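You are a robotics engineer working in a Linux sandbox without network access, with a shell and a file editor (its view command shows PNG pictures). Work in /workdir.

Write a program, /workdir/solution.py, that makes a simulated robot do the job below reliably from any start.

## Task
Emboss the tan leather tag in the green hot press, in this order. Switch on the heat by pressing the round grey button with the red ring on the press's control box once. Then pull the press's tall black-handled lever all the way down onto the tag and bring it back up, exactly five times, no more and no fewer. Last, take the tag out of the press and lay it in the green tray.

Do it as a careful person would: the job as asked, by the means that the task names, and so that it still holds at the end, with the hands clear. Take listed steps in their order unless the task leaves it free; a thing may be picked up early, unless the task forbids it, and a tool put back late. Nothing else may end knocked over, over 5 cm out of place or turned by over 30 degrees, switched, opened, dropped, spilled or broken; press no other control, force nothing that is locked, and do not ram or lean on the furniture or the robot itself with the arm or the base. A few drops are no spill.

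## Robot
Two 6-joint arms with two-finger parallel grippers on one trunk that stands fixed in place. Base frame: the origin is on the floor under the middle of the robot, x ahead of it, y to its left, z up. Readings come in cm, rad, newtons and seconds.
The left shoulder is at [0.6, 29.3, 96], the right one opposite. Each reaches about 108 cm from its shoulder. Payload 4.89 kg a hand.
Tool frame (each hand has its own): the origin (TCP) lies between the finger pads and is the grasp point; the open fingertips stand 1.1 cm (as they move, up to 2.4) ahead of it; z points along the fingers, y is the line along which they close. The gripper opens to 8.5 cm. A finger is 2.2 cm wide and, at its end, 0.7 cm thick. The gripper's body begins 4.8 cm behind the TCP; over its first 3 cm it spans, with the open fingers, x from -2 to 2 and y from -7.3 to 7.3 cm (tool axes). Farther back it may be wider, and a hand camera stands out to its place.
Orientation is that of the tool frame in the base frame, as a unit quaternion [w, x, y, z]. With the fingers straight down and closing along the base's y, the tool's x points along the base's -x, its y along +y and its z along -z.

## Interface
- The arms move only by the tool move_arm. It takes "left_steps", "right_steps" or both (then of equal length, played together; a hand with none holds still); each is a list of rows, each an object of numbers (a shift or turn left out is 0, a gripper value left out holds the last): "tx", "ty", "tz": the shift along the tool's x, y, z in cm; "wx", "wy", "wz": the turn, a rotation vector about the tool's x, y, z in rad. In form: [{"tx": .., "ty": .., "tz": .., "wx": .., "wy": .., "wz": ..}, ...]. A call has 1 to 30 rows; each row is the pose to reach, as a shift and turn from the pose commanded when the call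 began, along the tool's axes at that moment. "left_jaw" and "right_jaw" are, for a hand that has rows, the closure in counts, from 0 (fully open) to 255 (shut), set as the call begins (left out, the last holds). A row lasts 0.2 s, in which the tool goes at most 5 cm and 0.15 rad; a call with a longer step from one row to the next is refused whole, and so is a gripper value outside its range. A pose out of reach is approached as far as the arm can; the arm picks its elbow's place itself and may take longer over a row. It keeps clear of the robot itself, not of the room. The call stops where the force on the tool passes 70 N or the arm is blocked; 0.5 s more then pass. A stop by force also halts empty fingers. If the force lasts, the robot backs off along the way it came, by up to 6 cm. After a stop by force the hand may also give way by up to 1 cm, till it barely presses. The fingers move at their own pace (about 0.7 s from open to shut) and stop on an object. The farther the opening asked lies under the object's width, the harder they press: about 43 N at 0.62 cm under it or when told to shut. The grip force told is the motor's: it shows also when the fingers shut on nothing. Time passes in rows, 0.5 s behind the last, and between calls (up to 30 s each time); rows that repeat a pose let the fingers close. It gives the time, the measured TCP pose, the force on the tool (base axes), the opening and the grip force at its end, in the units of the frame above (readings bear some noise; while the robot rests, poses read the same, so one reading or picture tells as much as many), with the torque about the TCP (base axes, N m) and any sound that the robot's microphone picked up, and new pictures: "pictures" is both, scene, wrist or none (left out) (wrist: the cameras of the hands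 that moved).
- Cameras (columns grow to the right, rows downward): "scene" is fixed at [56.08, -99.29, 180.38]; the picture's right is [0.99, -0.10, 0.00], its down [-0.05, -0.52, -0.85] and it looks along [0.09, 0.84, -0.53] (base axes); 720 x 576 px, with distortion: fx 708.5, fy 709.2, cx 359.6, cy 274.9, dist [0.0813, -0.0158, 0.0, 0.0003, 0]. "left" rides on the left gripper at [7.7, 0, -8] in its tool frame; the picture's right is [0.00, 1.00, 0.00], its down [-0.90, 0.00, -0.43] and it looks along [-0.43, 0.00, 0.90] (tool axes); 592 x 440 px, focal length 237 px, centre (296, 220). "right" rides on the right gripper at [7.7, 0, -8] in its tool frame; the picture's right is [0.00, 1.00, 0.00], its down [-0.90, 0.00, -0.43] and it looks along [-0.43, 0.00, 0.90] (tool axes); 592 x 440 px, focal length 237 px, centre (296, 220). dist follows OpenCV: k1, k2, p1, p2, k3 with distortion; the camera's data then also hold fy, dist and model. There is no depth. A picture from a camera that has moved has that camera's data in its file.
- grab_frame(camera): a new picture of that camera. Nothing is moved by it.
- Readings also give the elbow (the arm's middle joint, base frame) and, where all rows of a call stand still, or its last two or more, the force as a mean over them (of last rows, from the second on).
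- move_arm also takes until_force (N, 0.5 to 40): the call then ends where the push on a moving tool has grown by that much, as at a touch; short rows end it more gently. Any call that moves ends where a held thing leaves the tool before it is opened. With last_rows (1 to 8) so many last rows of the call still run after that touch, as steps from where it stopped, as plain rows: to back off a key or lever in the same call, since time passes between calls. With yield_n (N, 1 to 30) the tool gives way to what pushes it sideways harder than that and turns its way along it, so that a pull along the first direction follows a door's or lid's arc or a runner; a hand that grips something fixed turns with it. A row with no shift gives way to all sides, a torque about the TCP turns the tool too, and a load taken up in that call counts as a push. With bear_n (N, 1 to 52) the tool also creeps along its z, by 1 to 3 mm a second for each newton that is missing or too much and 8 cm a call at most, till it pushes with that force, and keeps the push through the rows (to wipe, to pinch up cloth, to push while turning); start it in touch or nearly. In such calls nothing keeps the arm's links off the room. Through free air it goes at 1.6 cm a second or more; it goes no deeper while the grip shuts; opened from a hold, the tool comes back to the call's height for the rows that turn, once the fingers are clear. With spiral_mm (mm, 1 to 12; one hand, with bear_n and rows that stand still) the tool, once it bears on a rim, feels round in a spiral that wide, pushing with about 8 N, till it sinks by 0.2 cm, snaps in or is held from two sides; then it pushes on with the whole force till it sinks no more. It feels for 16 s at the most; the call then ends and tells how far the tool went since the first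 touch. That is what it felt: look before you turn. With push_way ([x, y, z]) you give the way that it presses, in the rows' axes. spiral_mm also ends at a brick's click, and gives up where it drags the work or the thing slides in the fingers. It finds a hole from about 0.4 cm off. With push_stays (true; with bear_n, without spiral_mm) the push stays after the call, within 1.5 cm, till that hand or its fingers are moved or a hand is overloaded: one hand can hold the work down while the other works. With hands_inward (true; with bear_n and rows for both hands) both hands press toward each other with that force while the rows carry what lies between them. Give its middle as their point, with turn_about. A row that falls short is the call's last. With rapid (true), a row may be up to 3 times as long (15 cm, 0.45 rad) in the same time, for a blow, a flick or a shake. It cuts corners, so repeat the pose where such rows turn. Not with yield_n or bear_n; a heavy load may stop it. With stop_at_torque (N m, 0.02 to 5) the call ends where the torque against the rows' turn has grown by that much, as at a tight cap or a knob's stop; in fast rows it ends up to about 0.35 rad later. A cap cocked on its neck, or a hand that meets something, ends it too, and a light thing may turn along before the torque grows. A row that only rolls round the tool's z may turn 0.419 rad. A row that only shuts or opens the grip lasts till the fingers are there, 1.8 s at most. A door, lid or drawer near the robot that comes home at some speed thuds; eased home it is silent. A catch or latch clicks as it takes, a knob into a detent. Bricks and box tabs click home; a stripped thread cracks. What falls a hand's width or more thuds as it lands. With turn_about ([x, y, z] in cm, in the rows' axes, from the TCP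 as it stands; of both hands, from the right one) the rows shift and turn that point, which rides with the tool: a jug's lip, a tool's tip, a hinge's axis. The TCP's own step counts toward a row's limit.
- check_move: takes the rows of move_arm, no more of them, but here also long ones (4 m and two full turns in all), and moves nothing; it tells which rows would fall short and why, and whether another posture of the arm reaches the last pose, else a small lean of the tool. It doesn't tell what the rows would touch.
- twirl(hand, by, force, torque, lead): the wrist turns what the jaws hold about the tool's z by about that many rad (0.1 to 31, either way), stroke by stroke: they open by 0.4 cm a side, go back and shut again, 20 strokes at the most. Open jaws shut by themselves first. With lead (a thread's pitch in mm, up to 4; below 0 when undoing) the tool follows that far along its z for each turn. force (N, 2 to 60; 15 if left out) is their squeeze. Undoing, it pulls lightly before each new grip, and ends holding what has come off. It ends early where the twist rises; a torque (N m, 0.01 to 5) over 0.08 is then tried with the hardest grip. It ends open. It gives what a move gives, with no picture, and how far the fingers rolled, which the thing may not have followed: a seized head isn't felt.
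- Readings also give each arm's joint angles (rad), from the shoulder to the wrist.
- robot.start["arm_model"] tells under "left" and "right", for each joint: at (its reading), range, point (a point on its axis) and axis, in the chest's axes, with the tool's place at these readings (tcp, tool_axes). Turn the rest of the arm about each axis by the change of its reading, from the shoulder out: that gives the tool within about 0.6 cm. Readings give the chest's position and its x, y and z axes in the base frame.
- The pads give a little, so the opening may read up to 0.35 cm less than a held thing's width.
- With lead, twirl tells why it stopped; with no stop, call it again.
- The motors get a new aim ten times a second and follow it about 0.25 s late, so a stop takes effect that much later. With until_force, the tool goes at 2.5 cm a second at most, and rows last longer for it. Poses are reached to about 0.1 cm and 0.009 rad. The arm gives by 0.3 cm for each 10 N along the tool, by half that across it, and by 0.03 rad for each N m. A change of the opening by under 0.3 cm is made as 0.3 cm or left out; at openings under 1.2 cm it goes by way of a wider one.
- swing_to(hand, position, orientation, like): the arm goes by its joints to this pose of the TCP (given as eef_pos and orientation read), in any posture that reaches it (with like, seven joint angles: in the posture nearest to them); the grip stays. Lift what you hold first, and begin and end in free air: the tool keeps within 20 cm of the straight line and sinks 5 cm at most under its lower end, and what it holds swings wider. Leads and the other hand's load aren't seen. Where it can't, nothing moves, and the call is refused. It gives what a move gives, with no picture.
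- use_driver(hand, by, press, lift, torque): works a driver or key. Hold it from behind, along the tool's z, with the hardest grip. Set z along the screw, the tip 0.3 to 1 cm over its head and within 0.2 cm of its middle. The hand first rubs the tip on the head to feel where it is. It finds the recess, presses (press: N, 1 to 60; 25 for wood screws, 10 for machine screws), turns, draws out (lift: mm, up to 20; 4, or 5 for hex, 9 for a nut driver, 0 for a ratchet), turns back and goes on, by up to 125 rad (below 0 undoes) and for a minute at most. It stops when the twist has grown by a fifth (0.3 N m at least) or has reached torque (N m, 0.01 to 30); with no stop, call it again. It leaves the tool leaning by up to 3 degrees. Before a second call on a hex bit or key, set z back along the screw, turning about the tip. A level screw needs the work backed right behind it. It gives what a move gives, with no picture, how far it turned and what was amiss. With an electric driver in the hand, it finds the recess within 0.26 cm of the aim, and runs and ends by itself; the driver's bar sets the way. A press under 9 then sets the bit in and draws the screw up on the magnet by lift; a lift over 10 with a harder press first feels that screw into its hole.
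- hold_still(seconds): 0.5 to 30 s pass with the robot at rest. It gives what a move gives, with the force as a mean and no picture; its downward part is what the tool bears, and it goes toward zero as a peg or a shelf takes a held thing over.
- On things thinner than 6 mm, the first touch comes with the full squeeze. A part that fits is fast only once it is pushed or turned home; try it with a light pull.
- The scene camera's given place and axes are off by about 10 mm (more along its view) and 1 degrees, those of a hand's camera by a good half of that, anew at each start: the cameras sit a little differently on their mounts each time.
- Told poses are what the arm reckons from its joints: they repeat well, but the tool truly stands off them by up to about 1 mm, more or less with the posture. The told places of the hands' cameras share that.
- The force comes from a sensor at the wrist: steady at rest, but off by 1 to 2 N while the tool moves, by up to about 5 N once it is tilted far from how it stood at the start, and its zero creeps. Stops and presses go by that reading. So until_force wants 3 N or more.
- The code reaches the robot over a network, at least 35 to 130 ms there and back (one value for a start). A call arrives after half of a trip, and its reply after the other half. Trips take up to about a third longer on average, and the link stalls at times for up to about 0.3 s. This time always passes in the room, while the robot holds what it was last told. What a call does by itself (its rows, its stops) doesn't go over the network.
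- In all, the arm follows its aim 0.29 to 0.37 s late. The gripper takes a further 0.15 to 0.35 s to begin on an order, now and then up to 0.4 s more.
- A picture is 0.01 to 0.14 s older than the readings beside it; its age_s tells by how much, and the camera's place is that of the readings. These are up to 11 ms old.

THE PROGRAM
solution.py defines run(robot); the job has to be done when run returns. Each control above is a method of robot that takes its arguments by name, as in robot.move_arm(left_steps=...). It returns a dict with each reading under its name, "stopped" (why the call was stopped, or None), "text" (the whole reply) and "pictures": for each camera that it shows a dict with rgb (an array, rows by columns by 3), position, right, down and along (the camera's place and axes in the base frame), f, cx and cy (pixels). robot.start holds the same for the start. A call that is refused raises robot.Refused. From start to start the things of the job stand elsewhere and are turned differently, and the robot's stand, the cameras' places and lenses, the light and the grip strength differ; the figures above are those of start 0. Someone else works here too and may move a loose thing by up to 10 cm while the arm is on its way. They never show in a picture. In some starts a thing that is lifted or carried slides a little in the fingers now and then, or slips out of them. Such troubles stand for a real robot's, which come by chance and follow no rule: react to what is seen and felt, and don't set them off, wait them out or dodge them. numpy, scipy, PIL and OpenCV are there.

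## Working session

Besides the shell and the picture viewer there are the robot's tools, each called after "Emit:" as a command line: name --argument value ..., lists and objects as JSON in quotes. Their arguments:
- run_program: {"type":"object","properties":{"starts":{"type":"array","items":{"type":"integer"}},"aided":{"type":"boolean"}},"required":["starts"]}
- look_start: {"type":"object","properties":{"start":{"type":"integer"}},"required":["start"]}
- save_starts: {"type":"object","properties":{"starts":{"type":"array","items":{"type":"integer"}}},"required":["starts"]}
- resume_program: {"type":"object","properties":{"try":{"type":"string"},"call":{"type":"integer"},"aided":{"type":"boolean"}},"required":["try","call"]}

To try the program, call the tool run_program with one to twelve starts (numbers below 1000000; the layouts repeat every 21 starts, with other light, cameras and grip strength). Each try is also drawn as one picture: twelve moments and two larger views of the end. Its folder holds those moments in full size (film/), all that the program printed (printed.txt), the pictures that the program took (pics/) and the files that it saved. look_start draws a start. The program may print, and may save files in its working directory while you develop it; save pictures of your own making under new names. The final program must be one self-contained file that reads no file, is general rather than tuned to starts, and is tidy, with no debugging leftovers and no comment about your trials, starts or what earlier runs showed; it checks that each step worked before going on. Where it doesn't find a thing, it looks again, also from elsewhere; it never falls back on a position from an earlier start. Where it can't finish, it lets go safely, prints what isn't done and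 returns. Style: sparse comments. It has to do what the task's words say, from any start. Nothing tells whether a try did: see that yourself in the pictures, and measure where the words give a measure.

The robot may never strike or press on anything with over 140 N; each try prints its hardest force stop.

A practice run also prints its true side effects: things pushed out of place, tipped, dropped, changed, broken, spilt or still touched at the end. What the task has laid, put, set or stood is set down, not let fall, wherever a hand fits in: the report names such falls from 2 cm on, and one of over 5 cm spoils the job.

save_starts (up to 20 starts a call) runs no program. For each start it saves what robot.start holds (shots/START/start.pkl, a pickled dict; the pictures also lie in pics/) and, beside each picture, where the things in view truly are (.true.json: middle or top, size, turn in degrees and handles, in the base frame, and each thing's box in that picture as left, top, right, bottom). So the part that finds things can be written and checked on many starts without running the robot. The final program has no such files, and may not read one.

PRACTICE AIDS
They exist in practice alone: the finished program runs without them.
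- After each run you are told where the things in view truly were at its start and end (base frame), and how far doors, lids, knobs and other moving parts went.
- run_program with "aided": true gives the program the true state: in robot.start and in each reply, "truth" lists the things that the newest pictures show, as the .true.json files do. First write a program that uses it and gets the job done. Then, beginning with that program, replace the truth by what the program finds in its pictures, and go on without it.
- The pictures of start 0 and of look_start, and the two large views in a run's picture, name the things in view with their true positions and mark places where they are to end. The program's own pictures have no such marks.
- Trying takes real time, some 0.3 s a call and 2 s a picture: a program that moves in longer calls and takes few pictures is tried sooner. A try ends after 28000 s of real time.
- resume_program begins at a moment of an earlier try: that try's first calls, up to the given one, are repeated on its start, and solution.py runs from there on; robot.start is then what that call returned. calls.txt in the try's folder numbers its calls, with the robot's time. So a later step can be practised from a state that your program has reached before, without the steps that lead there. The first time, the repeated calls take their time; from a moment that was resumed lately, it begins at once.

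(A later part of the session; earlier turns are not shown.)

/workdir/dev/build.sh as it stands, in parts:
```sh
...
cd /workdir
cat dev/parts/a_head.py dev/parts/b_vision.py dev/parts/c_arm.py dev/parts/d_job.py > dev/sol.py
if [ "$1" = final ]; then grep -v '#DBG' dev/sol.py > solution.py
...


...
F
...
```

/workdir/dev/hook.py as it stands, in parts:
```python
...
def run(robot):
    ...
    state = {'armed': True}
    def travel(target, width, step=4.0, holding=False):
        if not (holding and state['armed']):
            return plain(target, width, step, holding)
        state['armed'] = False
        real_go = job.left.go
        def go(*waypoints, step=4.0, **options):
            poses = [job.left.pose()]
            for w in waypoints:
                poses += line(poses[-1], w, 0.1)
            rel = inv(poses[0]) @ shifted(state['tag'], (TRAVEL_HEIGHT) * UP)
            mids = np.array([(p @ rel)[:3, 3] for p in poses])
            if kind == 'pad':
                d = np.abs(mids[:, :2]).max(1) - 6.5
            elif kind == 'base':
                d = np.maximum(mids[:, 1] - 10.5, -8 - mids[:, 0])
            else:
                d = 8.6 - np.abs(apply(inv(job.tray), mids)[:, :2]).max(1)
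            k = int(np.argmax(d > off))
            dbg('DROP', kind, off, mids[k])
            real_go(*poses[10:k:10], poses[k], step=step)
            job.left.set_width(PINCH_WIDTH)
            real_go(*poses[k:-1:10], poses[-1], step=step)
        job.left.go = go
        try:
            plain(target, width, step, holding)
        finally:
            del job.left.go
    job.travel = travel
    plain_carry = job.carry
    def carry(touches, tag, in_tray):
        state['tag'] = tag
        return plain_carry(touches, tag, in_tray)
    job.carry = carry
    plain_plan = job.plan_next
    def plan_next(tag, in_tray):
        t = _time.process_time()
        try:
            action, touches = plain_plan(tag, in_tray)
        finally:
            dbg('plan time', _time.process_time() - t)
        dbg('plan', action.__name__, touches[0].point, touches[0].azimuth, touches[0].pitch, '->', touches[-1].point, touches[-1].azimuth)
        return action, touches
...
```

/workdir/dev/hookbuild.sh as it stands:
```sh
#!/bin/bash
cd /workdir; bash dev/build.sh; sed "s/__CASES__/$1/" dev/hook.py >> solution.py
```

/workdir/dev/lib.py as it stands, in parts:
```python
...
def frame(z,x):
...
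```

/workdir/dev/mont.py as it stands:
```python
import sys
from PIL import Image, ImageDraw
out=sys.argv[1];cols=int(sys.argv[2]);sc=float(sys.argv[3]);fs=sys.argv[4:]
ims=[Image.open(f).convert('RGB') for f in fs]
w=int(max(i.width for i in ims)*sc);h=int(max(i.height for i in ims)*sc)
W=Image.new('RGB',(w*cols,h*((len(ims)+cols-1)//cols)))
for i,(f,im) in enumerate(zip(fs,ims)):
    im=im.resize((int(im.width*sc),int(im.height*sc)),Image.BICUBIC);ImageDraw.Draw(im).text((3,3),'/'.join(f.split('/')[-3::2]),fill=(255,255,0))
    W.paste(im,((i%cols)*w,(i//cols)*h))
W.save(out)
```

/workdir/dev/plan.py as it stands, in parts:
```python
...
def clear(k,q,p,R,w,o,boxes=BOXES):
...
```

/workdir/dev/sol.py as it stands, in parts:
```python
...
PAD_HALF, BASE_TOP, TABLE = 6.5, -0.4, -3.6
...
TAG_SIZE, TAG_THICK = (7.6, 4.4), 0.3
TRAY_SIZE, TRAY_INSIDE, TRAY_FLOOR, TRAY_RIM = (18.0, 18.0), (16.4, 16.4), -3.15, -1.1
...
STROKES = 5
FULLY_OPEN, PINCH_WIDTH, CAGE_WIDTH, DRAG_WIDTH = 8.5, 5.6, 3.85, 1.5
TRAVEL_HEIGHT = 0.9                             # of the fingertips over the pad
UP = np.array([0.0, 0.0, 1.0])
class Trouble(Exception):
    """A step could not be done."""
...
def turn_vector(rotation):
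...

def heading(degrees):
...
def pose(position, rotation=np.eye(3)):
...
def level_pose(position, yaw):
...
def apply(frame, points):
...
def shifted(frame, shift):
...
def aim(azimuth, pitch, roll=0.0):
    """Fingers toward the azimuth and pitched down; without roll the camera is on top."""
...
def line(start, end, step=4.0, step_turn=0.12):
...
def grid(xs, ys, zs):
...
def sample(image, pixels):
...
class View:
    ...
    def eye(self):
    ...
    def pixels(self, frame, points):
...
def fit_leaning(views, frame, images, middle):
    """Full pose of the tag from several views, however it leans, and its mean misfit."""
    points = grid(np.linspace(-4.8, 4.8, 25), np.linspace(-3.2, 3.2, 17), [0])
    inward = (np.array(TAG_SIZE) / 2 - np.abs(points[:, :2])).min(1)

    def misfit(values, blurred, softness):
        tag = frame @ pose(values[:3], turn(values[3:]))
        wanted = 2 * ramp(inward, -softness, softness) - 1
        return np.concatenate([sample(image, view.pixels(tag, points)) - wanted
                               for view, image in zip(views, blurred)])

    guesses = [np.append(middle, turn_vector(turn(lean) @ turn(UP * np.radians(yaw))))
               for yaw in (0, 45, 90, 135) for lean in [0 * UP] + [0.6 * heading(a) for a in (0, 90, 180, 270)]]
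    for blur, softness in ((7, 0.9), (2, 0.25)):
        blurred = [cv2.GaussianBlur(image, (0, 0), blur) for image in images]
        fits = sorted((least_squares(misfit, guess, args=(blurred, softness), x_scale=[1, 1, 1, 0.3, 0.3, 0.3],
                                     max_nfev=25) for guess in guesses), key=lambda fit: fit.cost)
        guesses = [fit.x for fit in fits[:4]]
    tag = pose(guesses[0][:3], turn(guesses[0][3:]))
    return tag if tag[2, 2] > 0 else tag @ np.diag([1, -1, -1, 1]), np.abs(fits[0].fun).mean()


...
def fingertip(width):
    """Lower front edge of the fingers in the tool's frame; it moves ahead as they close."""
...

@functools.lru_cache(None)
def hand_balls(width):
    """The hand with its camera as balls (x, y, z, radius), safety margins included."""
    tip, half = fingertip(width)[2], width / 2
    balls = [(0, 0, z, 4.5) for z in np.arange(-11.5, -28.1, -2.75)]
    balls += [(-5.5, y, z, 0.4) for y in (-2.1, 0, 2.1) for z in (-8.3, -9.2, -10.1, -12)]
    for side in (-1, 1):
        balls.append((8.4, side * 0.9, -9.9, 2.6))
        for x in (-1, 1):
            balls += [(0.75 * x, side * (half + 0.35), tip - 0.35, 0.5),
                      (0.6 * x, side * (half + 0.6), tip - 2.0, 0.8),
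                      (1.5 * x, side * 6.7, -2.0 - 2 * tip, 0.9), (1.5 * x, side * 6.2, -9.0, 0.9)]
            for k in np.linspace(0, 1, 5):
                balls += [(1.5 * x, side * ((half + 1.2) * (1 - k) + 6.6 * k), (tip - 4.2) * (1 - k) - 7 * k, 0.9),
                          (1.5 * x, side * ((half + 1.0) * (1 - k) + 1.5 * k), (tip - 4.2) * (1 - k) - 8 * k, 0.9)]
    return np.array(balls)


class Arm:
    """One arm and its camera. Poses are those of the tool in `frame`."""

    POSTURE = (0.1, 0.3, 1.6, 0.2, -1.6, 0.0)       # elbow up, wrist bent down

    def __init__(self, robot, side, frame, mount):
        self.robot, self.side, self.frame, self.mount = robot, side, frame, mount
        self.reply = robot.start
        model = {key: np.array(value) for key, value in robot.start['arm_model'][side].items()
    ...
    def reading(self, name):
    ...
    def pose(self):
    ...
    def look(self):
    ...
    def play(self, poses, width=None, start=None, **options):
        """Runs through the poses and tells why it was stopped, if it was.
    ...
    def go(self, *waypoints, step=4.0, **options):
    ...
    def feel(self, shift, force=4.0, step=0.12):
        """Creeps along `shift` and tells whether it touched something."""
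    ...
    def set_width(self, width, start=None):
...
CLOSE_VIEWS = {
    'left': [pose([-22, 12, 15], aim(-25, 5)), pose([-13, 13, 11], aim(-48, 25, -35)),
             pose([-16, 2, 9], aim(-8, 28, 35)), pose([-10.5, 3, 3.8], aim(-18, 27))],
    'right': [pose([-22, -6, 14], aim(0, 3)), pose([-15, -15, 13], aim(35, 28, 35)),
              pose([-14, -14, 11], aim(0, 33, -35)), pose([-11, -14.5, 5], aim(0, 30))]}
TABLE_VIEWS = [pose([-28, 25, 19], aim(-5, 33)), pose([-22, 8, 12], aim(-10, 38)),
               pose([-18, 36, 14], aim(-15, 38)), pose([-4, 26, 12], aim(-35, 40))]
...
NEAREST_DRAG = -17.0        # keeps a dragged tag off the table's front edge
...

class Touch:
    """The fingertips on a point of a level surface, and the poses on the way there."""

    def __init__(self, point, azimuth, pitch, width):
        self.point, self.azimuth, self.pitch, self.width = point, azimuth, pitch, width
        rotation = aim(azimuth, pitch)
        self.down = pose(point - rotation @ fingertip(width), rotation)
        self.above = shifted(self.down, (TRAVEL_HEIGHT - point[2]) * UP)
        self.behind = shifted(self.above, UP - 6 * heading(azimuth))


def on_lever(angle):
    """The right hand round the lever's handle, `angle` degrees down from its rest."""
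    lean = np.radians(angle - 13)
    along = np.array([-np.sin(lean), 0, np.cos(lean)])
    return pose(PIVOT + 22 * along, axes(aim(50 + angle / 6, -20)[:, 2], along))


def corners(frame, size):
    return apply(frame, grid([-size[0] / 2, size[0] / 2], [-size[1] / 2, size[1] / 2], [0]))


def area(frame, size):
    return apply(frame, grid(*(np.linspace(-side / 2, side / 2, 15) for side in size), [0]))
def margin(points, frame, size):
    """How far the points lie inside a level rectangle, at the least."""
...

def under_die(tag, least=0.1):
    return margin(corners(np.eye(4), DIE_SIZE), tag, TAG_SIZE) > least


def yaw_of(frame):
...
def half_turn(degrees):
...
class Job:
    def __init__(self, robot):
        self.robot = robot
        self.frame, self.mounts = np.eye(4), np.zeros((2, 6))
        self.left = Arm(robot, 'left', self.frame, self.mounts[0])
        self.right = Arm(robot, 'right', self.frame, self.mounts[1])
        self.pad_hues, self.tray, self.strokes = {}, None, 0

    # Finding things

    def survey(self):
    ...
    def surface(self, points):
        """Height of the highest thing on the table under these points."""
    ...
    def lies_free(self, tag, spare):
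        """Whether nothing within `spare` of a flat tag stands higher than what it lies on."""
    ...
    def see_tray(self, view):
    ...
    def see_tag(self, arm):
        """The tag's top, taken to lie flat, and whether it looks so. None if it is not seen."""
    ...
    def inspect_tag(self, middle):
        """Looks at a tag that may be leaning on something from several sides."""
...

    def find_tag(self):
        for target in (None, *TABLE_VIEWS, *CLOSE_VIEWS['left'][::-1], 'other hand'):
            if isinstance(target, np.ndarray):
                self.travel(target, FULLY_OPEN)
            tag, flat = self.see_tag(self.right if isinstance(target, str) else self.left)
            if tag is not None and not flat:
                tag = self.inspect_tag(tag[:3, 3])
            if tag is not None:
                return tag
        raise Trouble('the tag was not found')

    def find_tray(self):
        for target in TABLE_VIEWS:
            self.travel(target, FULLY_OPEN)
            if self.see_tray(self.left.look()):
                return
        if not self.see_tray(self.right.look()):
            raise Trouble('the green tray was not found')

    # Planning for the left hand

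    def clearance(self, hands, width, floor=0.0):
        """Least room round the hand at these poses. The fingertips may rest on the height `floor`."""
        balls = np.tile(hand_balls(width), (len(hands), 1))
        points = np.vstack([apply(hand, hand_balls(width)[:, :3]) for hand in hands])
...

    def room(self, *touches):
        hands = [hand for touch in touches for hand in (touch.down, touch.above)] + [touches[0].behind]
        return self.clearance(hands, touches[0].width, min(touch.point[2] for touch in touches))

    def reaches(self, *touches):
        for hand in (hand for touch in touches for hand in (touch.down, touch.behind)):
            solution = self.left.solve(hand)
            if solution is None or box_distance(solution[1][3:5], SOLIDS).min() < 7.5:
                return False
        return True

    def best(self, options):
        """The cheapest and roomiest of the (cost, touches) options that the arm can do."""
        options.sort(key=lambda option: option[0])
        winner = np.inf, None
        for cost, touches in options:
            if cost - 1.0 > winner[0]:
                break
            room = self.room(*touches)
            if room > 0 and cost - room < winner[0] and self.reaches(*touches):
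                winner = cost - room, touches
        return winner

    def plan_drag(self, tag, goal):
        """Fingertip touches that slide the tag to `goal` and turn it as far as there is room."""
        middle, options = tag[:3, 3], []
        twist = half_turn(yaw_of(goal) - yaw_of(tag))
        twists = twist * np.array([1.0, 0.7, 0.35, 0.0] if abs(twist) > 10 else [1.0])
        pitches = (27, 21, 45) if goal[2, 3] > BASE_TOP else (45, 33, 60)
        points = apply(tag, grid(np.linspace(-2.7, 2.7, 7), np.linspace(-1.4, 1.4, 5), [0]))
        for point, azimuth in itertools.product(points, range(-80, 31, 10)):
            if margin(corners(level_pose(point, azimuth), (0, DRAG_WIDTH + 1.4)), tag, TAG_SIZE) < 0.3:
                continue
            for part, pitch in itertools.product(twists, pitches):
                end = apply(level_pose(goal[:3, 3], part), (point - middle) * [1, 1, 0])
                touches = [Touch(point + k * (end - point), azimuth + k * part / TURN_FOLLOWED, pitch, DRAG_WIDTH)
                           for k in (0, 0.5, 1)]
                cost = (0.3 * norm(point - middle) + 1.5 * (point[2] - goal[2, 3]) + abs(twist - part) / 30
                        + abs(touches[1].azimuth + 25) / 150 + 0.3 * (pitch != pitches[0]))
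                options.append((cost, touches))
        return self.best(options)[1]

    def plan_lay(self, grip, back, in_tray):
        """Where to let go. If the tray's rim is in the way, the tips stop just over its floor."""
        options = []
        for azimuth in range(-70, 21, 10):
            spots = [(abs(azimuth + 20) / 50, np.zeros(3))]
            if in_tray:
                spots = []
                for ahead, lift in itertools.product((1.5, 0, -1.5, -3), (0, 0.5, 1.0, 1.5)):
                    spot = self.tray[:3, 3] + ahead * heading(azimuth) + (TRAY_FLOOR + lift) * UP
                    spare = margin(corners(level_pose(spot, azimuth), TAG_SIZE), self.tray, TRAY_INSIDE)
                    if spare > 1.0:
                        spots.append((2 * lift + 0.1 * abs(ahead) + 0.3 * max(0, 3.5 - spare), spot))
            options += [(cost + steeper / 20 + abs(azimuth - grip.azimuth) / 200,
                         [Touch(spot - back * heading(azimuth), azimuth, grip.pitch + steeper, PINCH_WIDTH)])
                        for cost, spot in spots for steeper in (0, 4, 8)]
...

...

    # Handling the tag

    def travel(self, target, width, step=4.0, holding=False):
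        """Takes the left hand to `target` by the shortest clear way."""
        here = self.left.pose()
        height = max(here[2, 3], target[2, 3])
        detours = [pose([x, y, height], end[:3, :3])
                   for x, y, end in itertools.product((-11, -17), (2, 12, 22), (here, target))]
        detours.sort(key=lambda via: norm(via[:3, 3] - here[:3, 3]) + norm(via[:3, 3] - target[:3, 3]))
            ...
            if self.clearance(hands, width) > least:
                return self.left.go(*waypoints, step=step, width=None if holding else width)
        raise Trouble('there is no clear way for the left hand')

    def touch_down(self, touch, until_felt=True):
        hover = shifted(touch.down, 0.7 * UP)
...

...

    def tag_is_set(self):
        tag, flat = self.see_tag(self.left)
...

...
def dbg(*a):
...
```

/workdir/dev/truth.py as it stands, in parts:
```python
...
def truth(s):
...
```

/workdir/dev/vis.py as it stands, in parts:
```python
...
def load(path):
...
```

```bash
cd /workdir && ls runs/010_start43/pics/*.png | sed -n 18,30p; sed -n 55,85p runs/010_start43/calls.txt | cut -c1-260
```

```text
runs/010_start43/pics/042_left.png
runs/010_start43/pics/044_left.png
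runs/010_start43/pics/058_left.png
runs/010_start43/pics/061_left.png
runs/010_start43/pics/069_left.png
runs/010_start43/pics/071_left.png
runs/010_start43/pics/080_left.png
runs/010_start43/pics/083_left.png
runs/010_start43/pics/090_left.png
runs/010_start43/pics/093_left.png
runs/010_start43/pics/100_left.png
runs/010_start43/pics/103_left.png
runs/010_start43/pics/110_left.png
55 95.6 s move_arm
56 95.6 s grab_frame
57 99.2 s move_arm
58 102.0 s move_arm
59 103.3 s move_arm
60 104.2 s move_arm
61 106.4 s move_arm
62 110.8 s move_arm
63 110.8 s grab_frame
64 113.0 s move_arm
65 113.1 s grab_frame
66 116.6 s move_arm
67 118.9 s move_arm
68 119.8 s move_arm
69 121.8 s move_arm
70 125.5 s move_arm
71 125.5 s grab_frame
72 127.0 s move_arm
73 127.1 s grab_frame
74 130.5 s move_arm
75 132.9 s move_arm
76 133.7 s move_arm
77 135.8 s move_arm
78 139.4 s move_arm
79 139.5 s grab_frame
80 141.0 s move_arm
81 141.0 s grab_frame
82 144.5 s move_arm
83 146.8 s move_arm
84 147.6 s move_arm
85 149.7 s move_arm
```

View /workdir/runs/010_start43/film.png

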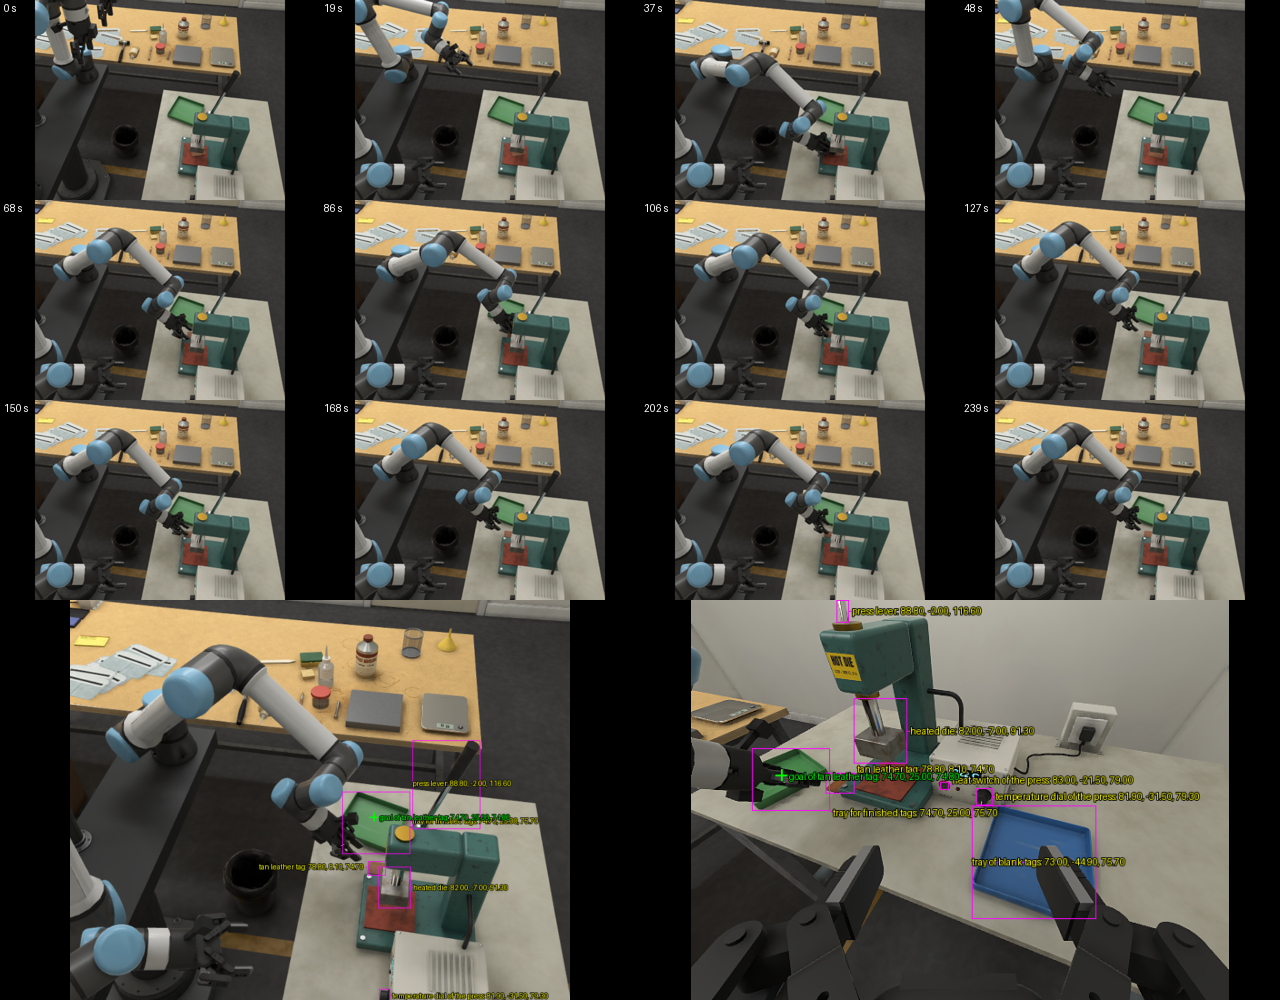

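```bash
cd /workdir && cp -r dev/parts dev/parts_v2 && cat dev/t2.py && cat dev/replay.py && cat dev/truth.py
```

```text
import sys,time,pickle;sys.path.insert(0,'dev')
from truth import *;import sol;from sol import *
from multiprocessing import Pool
np.set_printoptions(suppress=True,linewidth=200,precision=2)
class R: pass
def mk(s):
    r=R();r.start=pickle.load(open(f'/workdir/shots/{s}/start.pkl','rb'));o,tag,tray=truth(s)
    j=Job(r);j.frame[:]=pose(o);j.tray=level_pose(np.r_[(tray['top']-o)[:2],0],tray['yaw'])
    return j,level_pose(np.r_[(tag['centre']-o)[:2],0.3],tag['yaw'])
def d(j,t): return f'[{t.point} az{t.azimuth:.0f} p{t.pitch} r{j.room(t):.2f}]'
def one(s):
    j,tag=mk(s);t=time.time();yaw=half_turn(yaw_of(tag)+22)-22
    goal=level_pose(0.3*UP,np.clip(yaw,-35,-10));p=j.plan_drag(tag,goal)
    out=f'{s} {tag[:2,3]} {yaw:.0f} drag '+(d(j,p[0])+d(j,p[-1]) if p else 'NONE')+f' {time.time()-t:.1f}s'
    for y in(yaw_of(goal),-44,-1):
        t=time.time();c=j.plan_carry(level_pose(0.3*UP,y),True)
        out+=f'\n      '+(d(j,c[0])+d(j,c[1]) if c else 'NONE')+f' tray {j.tray[:2,3]} {time.time()-t:.1f}s' if y==yaw_of(goal) else f' {y}:{c is not None}'
    out+=' views '+''.join(str(int(j.left.solve(v) is not None)) for v in TABLE_VIEWS+CLOSE_VIEWS['left']+[LEFT_WATCH,LOOKOUT['left']])+' '+''.join(str(int(j.right.solve(v) is not None)) for v in CLOSE_VIEWS['right']+[RIGHT_REST,LOOKOUT['right'],on_lever(0),on_lever(45),on_lever(92)])
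    return out
if __name__=='__main__':
    for r in Pool(2).map(one,range(21)):print(r)
import sys,time,pickle;sys.path.insert(0,'/workdir/dev')
from vis import load;from truth import *;import sol;from sol import *
from PIL import Image
np.set_printoptions(suppress=True,linewidth=200,precision=2)
sol.dbg=lambda *a:None
class R: pass
def replay(d):
    s=int(d.split('start')[-1]);r=R();r.start=pickle.load(open(f'/workdir/shots/{s%21}/start.pkl','rb'));j=Job(r)
    fl=sorted(glob.glob(f'{d}/pics/*_left.png'));fr=sorted(glob.glob(f'{d}/pics/*_right.png'))
    L=[View(load(f[:-4]),j.mounts[0]) for f in fl];V=[View(load(f[:-4]),j.mounts[1]) for f in fr]
    for v,f in zip(L+V,fl+fr):v.name=f
    g=spot_press(L[:2]+V[:2]);g,_=fit_press(L[:2]+V[:2],g,j.mounts);g,_=fit_press(L[:6]+V[:6],g,j.mounts)
    j.frame[:]=level_pose(g[:3],g[3]);j.pad_hues={j.left:pad_hue(L[2:6],j.frame),j.right:pad_hue(V[2:6],j.frame)}
    return j,L,V,truth(s)
import json,glob,numpy as np
def truth(s):
    T={}
    for f in glob.glob(f'/workdir/shots/{s%21}/pics/*.true.json'):
        for t in json.load(open(f))['things']: T[t['name']]=t
    o=np.array(T['press lever']['pivot'])-[4,5,26.4]
    return o,T['tan leather tag'],T['tray for finished tags']
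```

```bash
cd /workdir && ls runs/010_start44/pics/*.png | sed -n 19,26p;  ls runs/010_start47/pics/*.png | sed -n 19,26p; python dev/mont.py /tmp/m.png 3 0.75 $(ls runs/010_start44/pics/*.png | sed -n 22,24p) $(ls runs/010_start47/pics/*.png | sed -n 21,23p)
```

```text
runs/010_start44/pics/043_left.png
runs/010_start44/pics/057_left.png
runs/010_start44/pics/060_left.png
runs/010_start44/pics/062_left.png
runs/010_start44/pics/064_left.png
runs/010_start44/pics/066_left.png
runs/010_start44/pics/069_left.png
runs/010_start44/pics/077_left.png
runs/010_start47/pics/044_left.png
runs/010_start47/pics/058_left.png
runs/010_start47/pics/060_left.png
runs/010_start47/pics/062_left.png
runs/010_start47/pics/064_left.png
runs/010_start47/pics/067_left.png
runs/010_start47/pics/069_left.png
runs/010_start47/pics/071_left.png
```

View /tmp/m.png

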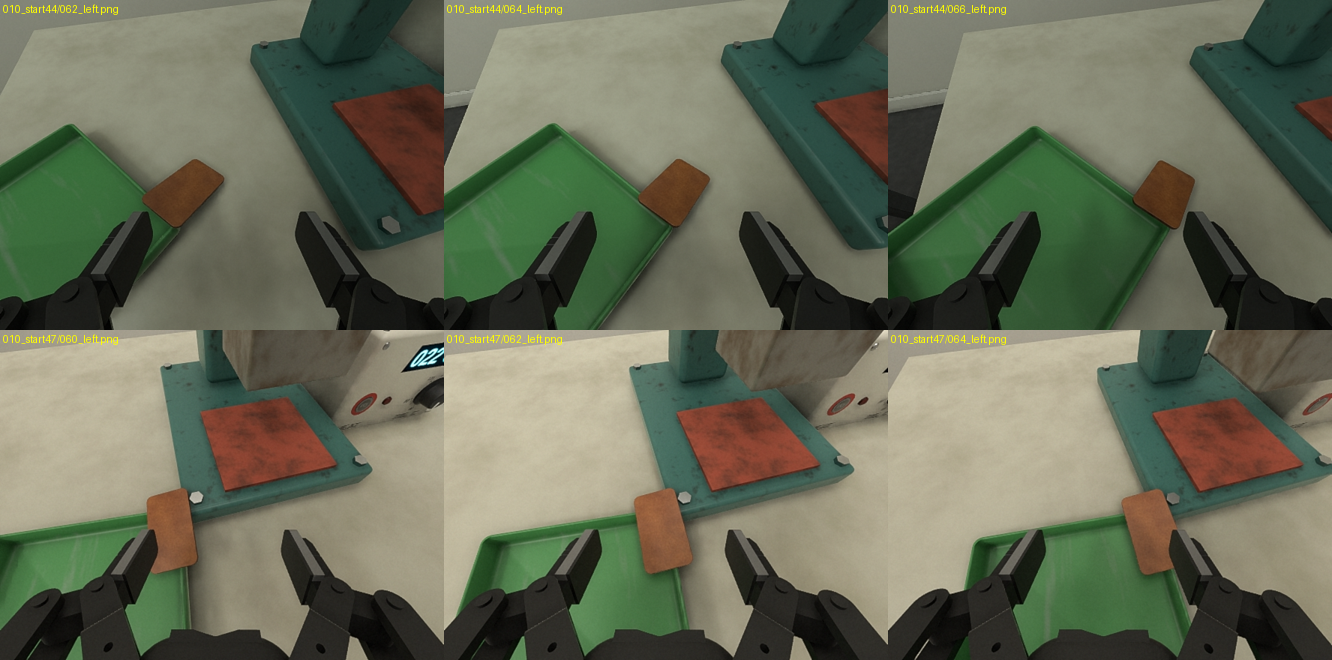

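```bash
cd /workdir && python - <<'E'
import re
def sub(path, old, new, cnt=1):
    s=open(path).read(); assert s.count(old)>=1,(path,old); assert cnt!=1 or s.count(old)==1,(path,old,s.count(old)); open(path,'w').write(s.replace(old,new))
def between(path, start, end, new):
    s=open(path).read(); i=s.index(start); j=s.index(end,i+1); open(path,'w').write(s[:i]+new+s[j:])
A,B,C,D=['dev/parts/'+n+'.py' for n in('a_head','b_vision','c_arm','d_job')]

between(C,'@functools.lru_cache(None)','class Arm:','''@functools.lru_cache(None)
def hand_balls(width):
    """The hand with its camera as balls (x, y, z, radius), safety margins included."""
    tip, half = fingertip(width)[2], width / 2
    crank = 0.58 - np.arcsin((half - 0.57) / 5.75)
    knuckle = half + 2.55, tip - 5.1
    links = [((half + 0.35, tip - 0.35), (half + 0.4, tip - 2.3), (-0.75, 0.75), 0.5),
             ((half + 0.7, tip - 2.9), knuckle, (-0.7, 0.7), 0.85),
             (knuckle, (3.06 + 3.17 * np.cos(crank), 3.17 * np.sin(crank) - 8.35), (0,), 1.0),
             ((half + 0.75, tip - 4.45), (1.3, -7.75), (-1.4, 1.4), 0.95)]
    balls = [(0, 0, z, 4.5) for z in np.arange(-11.5, -28.1, -2.75)]
    balls += [(-5.5, y, z, 0.4) for y in (-2.1, 0, 2.1) for z in (-8.3, -9.2, -10.1, -12)]
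    for side in (-1, 1):
        balls.append((8.4, side * 0.9, -9.9, 2.6))
        balls += [(x, side * y, z, radius) for start, end, xs, radius in links
                  for x in xs for y, z in np.linspace(start, end, 5)]
    return np.array(balls)


''')

sub(A,'FULLY_OPEN, PINCH_WIDTH, CAGE_WIDTH, DRAG_WIDTH = 8.5, 5.6, 3.85, 1.5','FULLY_OPEN, CAGE_WIDTH, DRAG_WIDTH = 8.5, 3.85, 1.5')

sub(B,'''    return tag if tag[2, 2] > 0 else tag @ np.diag([1, -1, -1, 1]), np.abs(fits[0].fun).mean()''',
'''    tag = tag if tag[2, 2] > 0 else tag @ np.diag([1, -1, -1, 1])
    return tag @ pose(TAG_THICK / 2 * UP), np.abs(fits[0].fun).mean()''')

between(D,'class Touch:','def on_lever','''class Touch:
    """The fingertips on a point of a frame's level, and the poses on the way there."""

    def __init__(self, point, azimuth, pitch, width, frame=np.eye(4), lift=None):
        self.point, self.azimuth, self.pitch, self.width = apply(frame, point), azimuth, pitch, width
        rotation = aim(azimuth, pitch)
        self.down = frame @ pose(point - rotation @ fingertip(width), rotation)
        self.above = shifted(self.down, (lift or TRAVEL_HEIGHT - self.point[2]) * UP)
        self.behind = shifted(self.above, UP - self.down[:3, 2] * [7, 7, 0])


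class Grip(Touch):
    """The fingers astride the tag, `back` from its middle; `azimuth` is from the tag's length."""

    def __init__(self, tag, azimuth, pitch, back):
        self.back, self.span = back, TAG_SIZE[0] if azimuth % 180 else TAG_SIZE[1]
        depth = TAG_THICK if lies_flat(tag) else TAG_THICK + 0.3
        lift = TRAVEL_HEIGHT + TAG_THICK - corners(tag, TAG_SIZE)[:, 2].min()
        super().__init__(-back * heading(azimuth) - depth * UP, azimuth, pitch,
                         min(self.span + 1.2, FULLY_OPEN), tag, lift)


''')
sub(D,'''def under_die(''','''def lies_flat(tag):
    return tag[2, 2] > 0.9999


def under_die(''')

between(D,'    def find_tag(self):','    def find_tray','''    def find_tag(self):
        looks = [(self.left, target) for target in (None, *TABLE_VIEWS, *CLOSE_VIEWS['left'][::-1])]
        for arm, target in looks + [(self.right, None)]:
            if target is not None:
                self.travel(target, FULLY_OPEN)
            tag, flat = self.see_tag(arm)
            if tag is not None and not flat:
                tag = self.inspect_tag(tag[:3, 3])
            if tag is not None:
                return tag
        raise Trouble('the tag was not found')

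    def confirm_tag(self, tag):
        """A last look from close by: the tag's pose, or None where it has moved away."""
        if lies_flat(tag):
            again, flat = self.see_tag(self.left)
            if flat:
                return again if norm((again - tag)[:2, 3]) < 1.0 else None
        view = self.left.look()
        tan = sample(self.tan(view, self.left), view.pixels(self.frame, area(tag, np.subtract(TAG_SIZE, 0.8))))
        dbg('confirm', (tan > 0.3).mean(), (tan < -0.3).mean())  #DBG
        return tag if (tan > 0.3).mean() > 0.2 and (tan < -0.3).mean() < 0.2 else None

''')

between(D,'    def room(self','    def reaches','''    def room(self, floor, *touches):
        hands = [hand for touch in touches for hand in line(touch.above, touch.down, 1.2) + [touch.above]]
        return self.clearance(hands + [touches[0].behind], touches[0].width, floor)

''')
between(D,'    def best(self','    def plan_drag','''    def best(self, options, floor, least=0.0):
        """The cheapest and roomiest of the (cost, touches) options that the arm can do."""
        options.sort(key=lambda option: option[0])
        winner = np.inf, None
        for cost, touches in options:
            if cost - 1.0 > winner[0]:
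                break
            room = self.room(floor, *touches)
            if room > least and cost - room < winner[0] and self.reaches(*touches):
                winner = cost - room, touches
        return winner

''')
sub(D,'''                options.append((cost, touches))
        return self.best(options)[1]''','''                options.append((cost, touches))
        return self.best(options, min(points[:, 2].min(), goal[2, 3]))[1]''')

between(D,'    def plan_lay(self','    # Handling the tag','''    def plan_lay(self, grip, in_tray):
        """Where to let go. If the tray's rim is in the way, the tips stop just over its floor."""
        options = []
        for azimuth in range(-70, 21, 10):
            yaw = azimuth - grip.azimuth
            spots = [] if in_tray else [(abs(half_turn(yaw + 20)) / 50, np.zeros(3))]
            for ahead, lift in itertools.product((1.5, 0, -1.5, -3), (0, 0.5, 1.0, 1.5)) if in_tray else ():
                spot = self.tray[:3, 3] + ahead * heading(azimuth) + (TRAY_FLOOR + lift) * UP
                spare = margin(corners(level_pose(spot, yaw), TAG_SIZE), self.tray, TRAY_INSIDE)
                if spare > 1.0:
                    spots.append((2 * lift + 0.1 * abs(ahead) + 0.3 * max(0, 3.5 - spare), spot))
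            options += [(cost + steeper / 20 + abs(azimuth + 20) / 200,
                         [Touch(spot - grip.back * heading(azimuth), azimuth, grip.pitch + steeper, grip.width)])
                        for cost, spot in spots for steeper in (0, 4, 8)]
        return self.best(options, TRAY_FLOOR if in_tray else 0.0)

    def plan_carry(self, tag, in_tray):
        """A grip on two edges of the tag, and the place to lay it down with that grip."""
        flat, plans = lies_flat(tag), []
        for pitch in (35, 31, 27, 45, 60, 75):
            grips = [Grip(tag, azimuth, pitch, back) for azimuth in (0, 180) for back in (0.8, 1.6, 2.4)]
            if not flat:
                grips += [Grip(tag, azimuth, pitch, back) for azimuth in (0, 180) for back in (0, -1.2)]
                grips += [Grip(tag, azimuth, pitch, back) for azimuth in (90, 270) for back in (0.6, -0.6)]
            twists = [norm(turn_vector(aim(-20, 45).T @ grip.down[:3, :3])) for grip in grips]
            options = [(0.2 * abs(grip.back - 0.5) + 0.2 * (grip.span - TAG_SIZE[1]) + max(0, twist - 0.7), [grip])
                       for grip, twist in zip(grips, twists) if twist < 2.3]
            cost, grip = self.best(options, tag[2, 3] - TAG_THICK if flat else -np.inf, self.wariness)
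            if grip is not None:
                more, lay = self.plan_lay(grip[0], in_tray)
                if lay is not None:
                    plans.append((cost + more, grip + lay))
        return min(plans, key=lambda plan: plan[0], default=(0, None))[1]

    def plan_making_room(self, tag, in_tray):
        """A drag to a near place where the tag lies flat and from which it can be carried."""
        outline = area(tag, TAG_SIZE)
        level = self.surface(tag[:3, 3] if lies_flat(tag) else outline[outline[:, 2].argmin()])
        start = level_pose([*tag[:2, 3], level + TAG_THICK], yaw_of(tag))
        shifts = [distance * heading(way) for distance in (2, 3.5, 5, 7, 10)
                  for way in self.dice.permutation(12) * 30]
        for shift, yaw in itertools.product([np.zeros(3)] + shifts, (yaw_of(tag), -20, -45, 0)):
            goal = level_pose(start[:3, 3] + shift, yaw)
            if (goal[0, 3] < min(NEAREST_DRAG, tag[0, 3]) or self.surface(goal[:3, 3]) != level
                    or not self.lies_free(goal, 1.0)):
                continue
            if lies_flat(tag) and not all(self.lies_free(step, -0.3) for step in line(start, goal, 1.0)):
                continue
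            if self.plan_carry(goal, in_tray) is not None:
                touches = self.plan_drag(tag, goal)
                if touches is not None:
                    return touches
        return None

    def plan_next(self, tag, in_tray):
        """The next thing to do with the tag: a method, and the touches that it needs."""
        yaw = half_turn(yaw_of(tag) + 22) - 22
        on_pad = tag[2, 2] > 0.97 and tag[2, 3] > BASE_TOP and self.surface(area(tag, (6.6, 3.4))) >= 0
        if in_tray or not on_pad:
            touches = self.plan_carry(tag, in_tray)
            if touches is not None:
                return functools.partial(self.carry, in_tray=in_tray), touches
        touches = None
        if on_pad:
            touches = self.plan_drag(tag, level_pose(TAG_THICK * UP, np.clip(yaw, -30, -15)))
        touches = touches or self.plan_making_room(tag, in_tray)
        if touches is None:
            raise Trouble('the tag lies where the hand cannot get at it')
        return self.drag, touches

''')

sub(D,'''        height = max(here[2, 3], target[2, 3])
        detours = [pose([x, y, height], end[:3, :3])
                   for x, y, end in itertools.product((-11, -17), (2, 12, 22), (here, target))]''',
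'''        height = max(here[2, 3], target[2, 3])
        detours = [pose(via, end[:3, :3]) for via in grid((-11, -17), (2, 12, 22), (height, height + 6))
                   for end in (here, target)]''')

between(D,'    def touch_down(self','    def tag_is_set','''    def touch_down(self, touch, beyond):
        """Lowers the fingertips to their point, or `beyond` it, and tells whether they touched."""
        fast = touch.above[2, 3] - touch.down[2, 3] - 0.7
        felt = fast > 0.5 and self.left.feel(-fast * UP, step=0.35)
        felt = felt or self.left.feel((touch.down[2, 3] - self.left.pose()[2, 3] - beyond) * UP)
        dbg('touch', felt, self.left.pose()[:3, 3] - touch.down[:3, 3], touch.point, touch.azimuth, touch.pitch)  #DBG
        return felt

    def drag(self, touches):
        first, last = touches[0], touches[-1]
        self.left.go(first.above, step=0.5, until_force=12)
        if not self.touch_down(first, 0.8):
            raise Trouble('nothing was felt under the fingers')
        sunk = (self.left.pose()[2, 3] - first.down[2, 3]) * UP
        count = int(max(3, norm(last.point - first.point) / 0.35, abs(last.azimuth - first.azimuth) / 2.5))
        poses = [Touch(first.point + k * (last.point - first.point),
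                       first.azimuth + k * (last.azimuth - first.azimuth), first.pitch, first.width).down
                 for k in np.linspace(0, 1, min(count, 27))]
        poses = [shifted(hand, sunk) for hand in poses[:1] + poses + poses[-1:] * 2]
        self.left.play(poses, bear_n=6, push_way=(-UP @ first.down[:3, :3]).tolist())
        self.left.go(last.above, last.behind, step=1.5)

    def pick_up(self, grip):
        self.left.go(grip.above, step=0.5, until_force=12)
        if self.touch_down(grip, 0.4):
            self.left.go(shifted(self.left.pose(), 0.1 * UP))
        self.left.set_width(grip.span - 0.5)
        dbg('grip', self.left.reading('gripper_width'), self.left.reading('finger_force'))  #DBG
        if not self.left.grips(grip.span):
            raise Trouble('the fingers missed the tag')
        self.left.go(grip.above, step=0.5)

    def carry(self, touches, in_tray):
        grip, lay = touches
        self.pick_up(grip)
        for _ in range(4):
            self.travel(lay.above, grip.width, holding=True)
            if not self.left.grips(grip.span):
                raise Trouble('the tag slipped from the fingers')
            if not in_tray:
                break
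            planned = self.tray
            if not self.see_tray(self.left.look()):
                self.travel(lay.behind, grip.width, holding=True)
                if not self.see_tray(self.left.look()):
                    self.see_tray(self.right.look())
            elif norm(self.tray[:3, 3] - planned[:3, 3]) < 1.5 and self.room(TRAY_FLOOR, lay) > -0.3:
                break
            touches = self.plan_lay(grip, in_tray)[1]
            if touches is None:
                raise Trouble('the tray is out of reach')
            lay = touches[0]
        else:
            raise Trouble('the tray was not seen under the hand')
        self.touch_down(lay, 0.8 if lay.point[2] < self.surface(lay.point) + 0.1 else 0.0)
        self.left.play([shifted(self.left.pose(), 0.1 * UP)] * 5, min(grip.width + 0.4, FULLY_OPEN))
        self.left.go(lay.above, lay.behind, step=1.5)

    def free_left_hand(self):
        """Sets down whatever the hand holds, opens it and lifts it clear."""
        arm = self.left
        width = min(float(arm.reading('gripper_width')), FULLY_OPEN)
        if any(arm.grips(span) for span in TAG_SIZE):
            arm.feel((TABLE - 0.5 - apply(arm.pose(), fingertip(width))[2]) * UP)
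        if arm.reading('finger_force') > 4:
            arm.set_width(min(width + 1.2, FULLY_OPEN))
        here = arm.pose()
        lifted = shifted(here, max(0, TRAVEL_HEIGHT - apply(here, fingertip(width))[2]) * UP)
        back = UP - here[:3, 2] * [6, 6, 0]
        arm.play(line(here, lifted, 1.0) + line(lifted, shifted(lifted, back), 1.0), until_force=15)

    def has_arrived(self, tag, in_tray):
        if not in_tray:
            return lies_flat(tag) and under_die(tag) and abs(half_turn(yaw_of(tag) + 24)) < 32
        return (lies_flat(tag) and tag[2, 3] < TRAY_RIM
                and margin(corners(tag, TAG_SIZE), self.tray, TRAY_INSIDE) > -0.5)

    def bring_tag(self, in_tray):
        """Works on the tag until it lies flat in the tray, or else squarely under the die."""
        for _ in range(14):
            tag = self.find_tag()
            if self.has_arrived(tag, in_tray):
                return
            try:
                action, touches = self.plan_next(tag, in_tray)
                self.travel(touches[0].behind, touches[0].width)
                again = self.confirm_tag(tag)
                if again is None:
                    continue
                if norm((again - tag)[:2, 3]) > 0.3 or abs(half_turn(yaw_of(again) - yaw_of(tag))) > 3:
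                    action, touches = self.plan_next(again, in_tray)
                    self.travel(touches[0].behind, touches[0].width)
                action(touches)
                self.wariness = 0.0
            except Trouble as trouble:
                print(f'Trying again: {trouble}.')
                self.free_left_hand()
                self.wariness = 0.0 if self.wariness else 0.1
        raise Trouble('the tag did not end up where it should')

''')
sub(D,'def travel(self, target, width, step=4.0, holding=False):','def travel(self, target, width, holding=False):')
sub(D,'''                return self.left.go(*waypoints, step=step, width=None if holding else width)''',
'''                return self.left.go(*waypoints, **({'step': 2.5} if holding else {'width': width}))''')
sub(D,'''        self.pad_hues, self.tray, self.strokes = {}, None, 0
''','''        self.pad_hues, self.tray, self.strokes = {}, None, 0
        self.wariness = 0.0         # extra room asked of a grip after one has failed
        self.dice = np.random.default_rng(0)
''')
E
bash dev/build.sh
cat > dev/t2.py <<'E'
import sys,time,pickle;sys.path.insert(0,'dev')
from truth import *;import sol;from sol import *
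from multiprocessing import Pool
np.set_printoptions(suppress=True,linewidth=200,precision=2)
class R: pass
def mk(s):
    r=R();r.start=pickle.load(open(f'/workdir/shots/{s}/start.pkl','rb'));o,tag,tray=truth(s)
    j=Job(r);j.frame[:]=pose(o);j.tray=level_pose(np.r_[(tray['top']-o)[:2],0],tray['yaw'])
    return j,level_pose(np.r_[(tag['centre']-o)[:2],0.3],tag['yaw'])
def d(j,t): return f'[{t.point} az{t.azimuth:.0f} p{t.pitch} r{j.room(t.point[2],t):.2f}]'
def one(s):
    j,tag=mk(s);t=time.time();yaw=half_turn(yaw_of(tag)+22)-22
    goal=level_pose(0.3*UP,np.clip(yaw,-30,-15));p=j.plan_drag(tag,goal)
    out=f'{s} {tag[:2,3]} {yaw:.0f} drag '+(d(j,p[0])+d(j,p[-1]) if p else 'NONE')+f' {time.time()-t:.1f}s'
    for y in(yaw_of(goal),-55,7):
        t=time.time();c=j.plan_carry(level_pose(0.3*UP,y),True)
        out+=f'\n      '+(d(j,c[0])+d(j,c[1]) if c else 'NONE')+f' tray {j.tray[:2,3]} {time.time()-t:.1f}s' if y==yaw_of(goal) else f' {y}:{c is not None}'
    return out
if __name__=='__main__':
    for r in Pool(2).map(one,range(21)):print(r)
E
python dev/t2.py
```

```text
1052 solution.py
0 [ 0.5 -2.4] 42 drag [[-1.51 -4.21  0.3 ] az10 p27 r1.00][[-2.61  0.7   0.3 ] az-64 p27 r1.00] 0.7s
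      [[-0.77  0.21  0.  ] az0 p27 r0.80][[-16.85  37.97  -3.15] az-20 p35 r1.00] tray [-16.1  37.7] 0.2s -55:True 7:True
1 [1.3 1.5] 22 drag [[-0.37  0.83  0.3 ] az10 p27 r1.00][[-1.74  0.47  0.3 ] az-38 p27 r1.00] 0.6s
      [[-0.77  0.21  0.  ] az0 p27 r0.80][[-8.05 32.27 -3.15] az-20 p35 r1.00] tray [-7.3 32. ] 0.2s -55:True 7:True
2 [ 1.  -2.5] 42 drag [[-0.81 -3.18  0.3 ] az0 p27 r1.00][[-1.56  1.14  0.3 ] az-74 p27 r1.00] 1.0s
      [[-0.77  0.21  0.  ] az0 p27 r0.80][[-0.61 38.61 -3.15] az-40 p35 r1.00] tray [ 0.  38.1] 0.2s -55:True 7:True
3 [ 0.4 -2.4] -89 drag [[-0.33 -0.61  0.3 ] az-20 p27 r0.81][[-1.31  1.41  0.3 ] az7 p27 r1.00] 3.3s
      [[-2.08  1.2   0.  ] az0 p31 r0.70][[ 7.95 31.39 -3.15] az20 p35 r1.00] tray [ 8.8 31.7] 0.3s -55:True 7:False
4 [2.5 0.8] 40 drag [[0.67 0.18 0.3 ] az0 p27 r0.57][[-1.56  1.14  0.3 ] az-71 p27 r1.00] 1.4s
      [[-0.77  0.21  0.  ] az0 p27 r0.80][[-14.05  29.67  -3.15] az-20 p35 r1.00] tray [-13.3  29.4] 0.2s -55:True 7:True
5 [ 0.9 -1.1] 23 drag [[-1.59 -2.15  0.3 ] az0 p27 r1.00][[-2.61  0.7   0.3 ] az-49 p27 r1.00] 0.7s
      [[-0.77  0.21  0.  ] az0 p27 r0.80][[-15.55  21.47  -3.15] az-20 p35 r1.00] tray [-14.8  21.2] 0.2s -55:True 7:True
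6 [0.5 3.3] 4 drag [[-0.4   3.24  0.3 ] az0 p27 r1.00][[-0.87  0.23  0.3 ] az-25 p27 r1.00] 0.4s
      [[-0.77  0.21  0.  ] az0 p27 r0.80][[ 5.81 22.64 -3.15] az-10 p35 r1.00] tray [ 6.6 22.5] 0.2s -55:True 7:True
7 [0.9 3.5] -77 drag [[0.7  4.38 0.3 ] az-60 p27 r1.00][[-0.78  0.45  0.3 ] az1 p27 r1.00] 0.5s
      [[-2.08  1.2   0.  ] az0 p31 r0.70][[11.41 41.14 -3.15] az10 p35 r1.00] tray [12.3 41.3] 0.3s -55:True 7:True
8 [ 1.2 -3.1] -50 drag [[-0.54 -1.03  0.3 ] az-20 p27 r0.97][[-2.34  1.35  0.3 ] az6 p27 r1.00] 0.9s
      [[-2.08  1.2   0.  ] az0 p31 r0.70][[-5.19 31.08 -3.15] az-40 p35 r1.00] tray [-4.5 30.5] 0.3s -55:True 7:False
9 [-2.5 -2.8] -2 drag [[-2.5 -2.8  0.3] az10 p27 r1.00][[0.  0.  0.3] az-7 p27 r0.99] 0.3s
      [[-0.77  0.21  0.  ] az0 p27 r0.80][[-7.29 33.74 -3.15] az-10 p35 r1.00] tray [-6.5 33.6] 0.2s -55:True 7:True
10 [2.5 0.6] -19 drag [[1.03 1.85 0.3 ] az-70 p27 r1.00][[-1.47  1.25  0.3 ] az-70 p27 r1.00] 0.3s
      [[-1.51  0.52  0.  ] az0 p27 r0.80][[-6.3  32.35 -3.15] az20 p35 r0.89] tray [-4.8 32.9] 0.3s -55:True 7:True
11 [-2.4 -0.4] -109 drag [[-2.77  0.68  0.3 ] az-60 p27 r1.00][[-1.1   0.31  0.3 ] az12 p27 r1.00] 1.4s
      [[-2.08  1.2   0.  ] az0 p31 r0.70][[-7.5  41.6  -3.15] az0 p35 r1.00] tray [-6.6 41.6] 0.3s -55:True 7:True
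12 [ 3.1 -1.1] -36 drag [[ 1.23 -0.61  0.3 ] az0 p21 r0.66][[-1.91  0.29  0.3 ] az8 p21 r0.66] 0.5s
      [[-2.08  1.2   0.  ] az0 p31 r0.70][[ 4.61 30.74 -3.15] az10 p35 r1.00] tray [ 5.5 30.9] 0.3s -55:True 7:True
13 [-3.2  3.4] -102 drag [[-3.01  4.28  0.3 ] az-80 p27 r1.00][[-0.78  0.45  0.3 ] az14 p27 r1.00] 0.5s
      [[-2.08  1.2   0.  ] az0 p31 r0.70][[-6.69 22.96 -3.15] az-10 p35 r1.00] tray [-5.8 22.8] 0.3s -55:True 7:True
14 [-2.1 -2.3] -47 drag [[-2.1 -2.3  0.3] az-30 p27 r1.00][[0.  0.  0.3] az-8 p27 r0.96] 0.3s
      [[-2.08  1.2   0.  ] az0 p31 r0.70][[-6.29 25.84 -3.15] az10 p35 r1.00] tray [-5.4 26. ] 0.3s -55:True 7:False
15 [-1.8  3.3] -32 drag [[-1.8  3.3  0.3] az-10 p27 r1.00][[0.  0.  0.3] az-7 p27 r0.98] 0.1s
      [[-2.08  1.2   0.  ] az0 p31 r0.70][[-2.15 25.81 -3.15] az-20 p35 r1.00] tray [-1.3 25.5] 0.3s -55:True 7:True
16 [ 2.3 -1.9] 44 drag [[ 0.52 -2.65  0.3 ] az0 p21 r0.66][[-1.56  1.14  0.3 ] az-77 p21 r0.66] 1.8s
      [[-0.77  0.21  0.  ] az0 p27 r0.80][[ 7.19 31.51 -3.15] az-40 p35 r1.00] tray [ 7.8 31. ] 0.2s -55:True 7:False
17 [ 2.7 -1.4] 51 drag [[ 1.02 -2.36  0.3 ] az10 p21 r0.66][[-1.56  1.14  0.3 ] az-76 p21 r0.66] 1.3s
      [[-0.77  0.21  0.  ] az0 p27 r0.80][[-13.85  25.97  -3.15] az-20 p35 r1.00] tray [-13.1  25.7] 0.2s -55:True 7:True
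18 [3.4 0.7] -69 drag [[2.43 3.22 0.3 ] az-50 p27 r0.77][[-2.34  1.35  0.3 ] az1 p27 r1.00] 0.9s
      [[-2.08  1.2   0.  ] az0 p31 r0.70][[20.51 35.36 -3.15] az-10 p31 r0.55] tray [21.4 35.2] 2.0s -55:True 7:False
19 [ 0.7 -1.9] -24 drag [[-0.12 -1.53  0.3 ] az-10 p27 r1.00][[-0.82  0.37  0.3 ] az-10 p27 r1.00] 0.1s
      [[-1.46  0.65  0.  ] az0 p27 r0.80][[ 3.82 40.12 -3.15] az10 p35 r0.91] tray [ 5.4 40.4] 0.3s -55:True 7:True
20 [2.6 2.8] 2 drag [[0.78 3.44 0.3 ] az-40 p27 r1.00][[-1.56  1.14  0.3 ] az-62 p27 r1.00] 0.7s
      [[-0.77  0.21  0.  ] az0 p27 r0.80][[-1.45 25.37 -3.15] az-20 p35 r1.00] tray [-0.7 25.1] 0.2s -55:True 7:False
```

```bash
cd /workdir && sed -i 's/def travel(target, width, step=4.0, holding=False)/def travel(target, width, holding=False)/; s/plain(target, width, step, holding)/plain(target, width, holding)/; s/set_width(PINCH_WIDTH)/set_width(5.6)/; s/action.__name__/getattr(action,"func",action).__name__/' dev/hook.py && python - <<'E'
p='/workdir/dev/hook.py';s=open(p).read()
i=s.index('    plain_carry = job.carry');j=s.index('    plain_plan =')
s=s[:i]+s[j:]
s=s.replace("        t = _time.process_time()\n","        t = _time.process_time(); state['tag'] = tag\n")
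open(p,'w').write(s)
E
bash dev/hookbuild.sh "[('base',0,3),('base',0,3),('rim',-2.5,1),('rim',-2.5,1),('rim',-1,1)]"
```

```text
1052 solution.py
```

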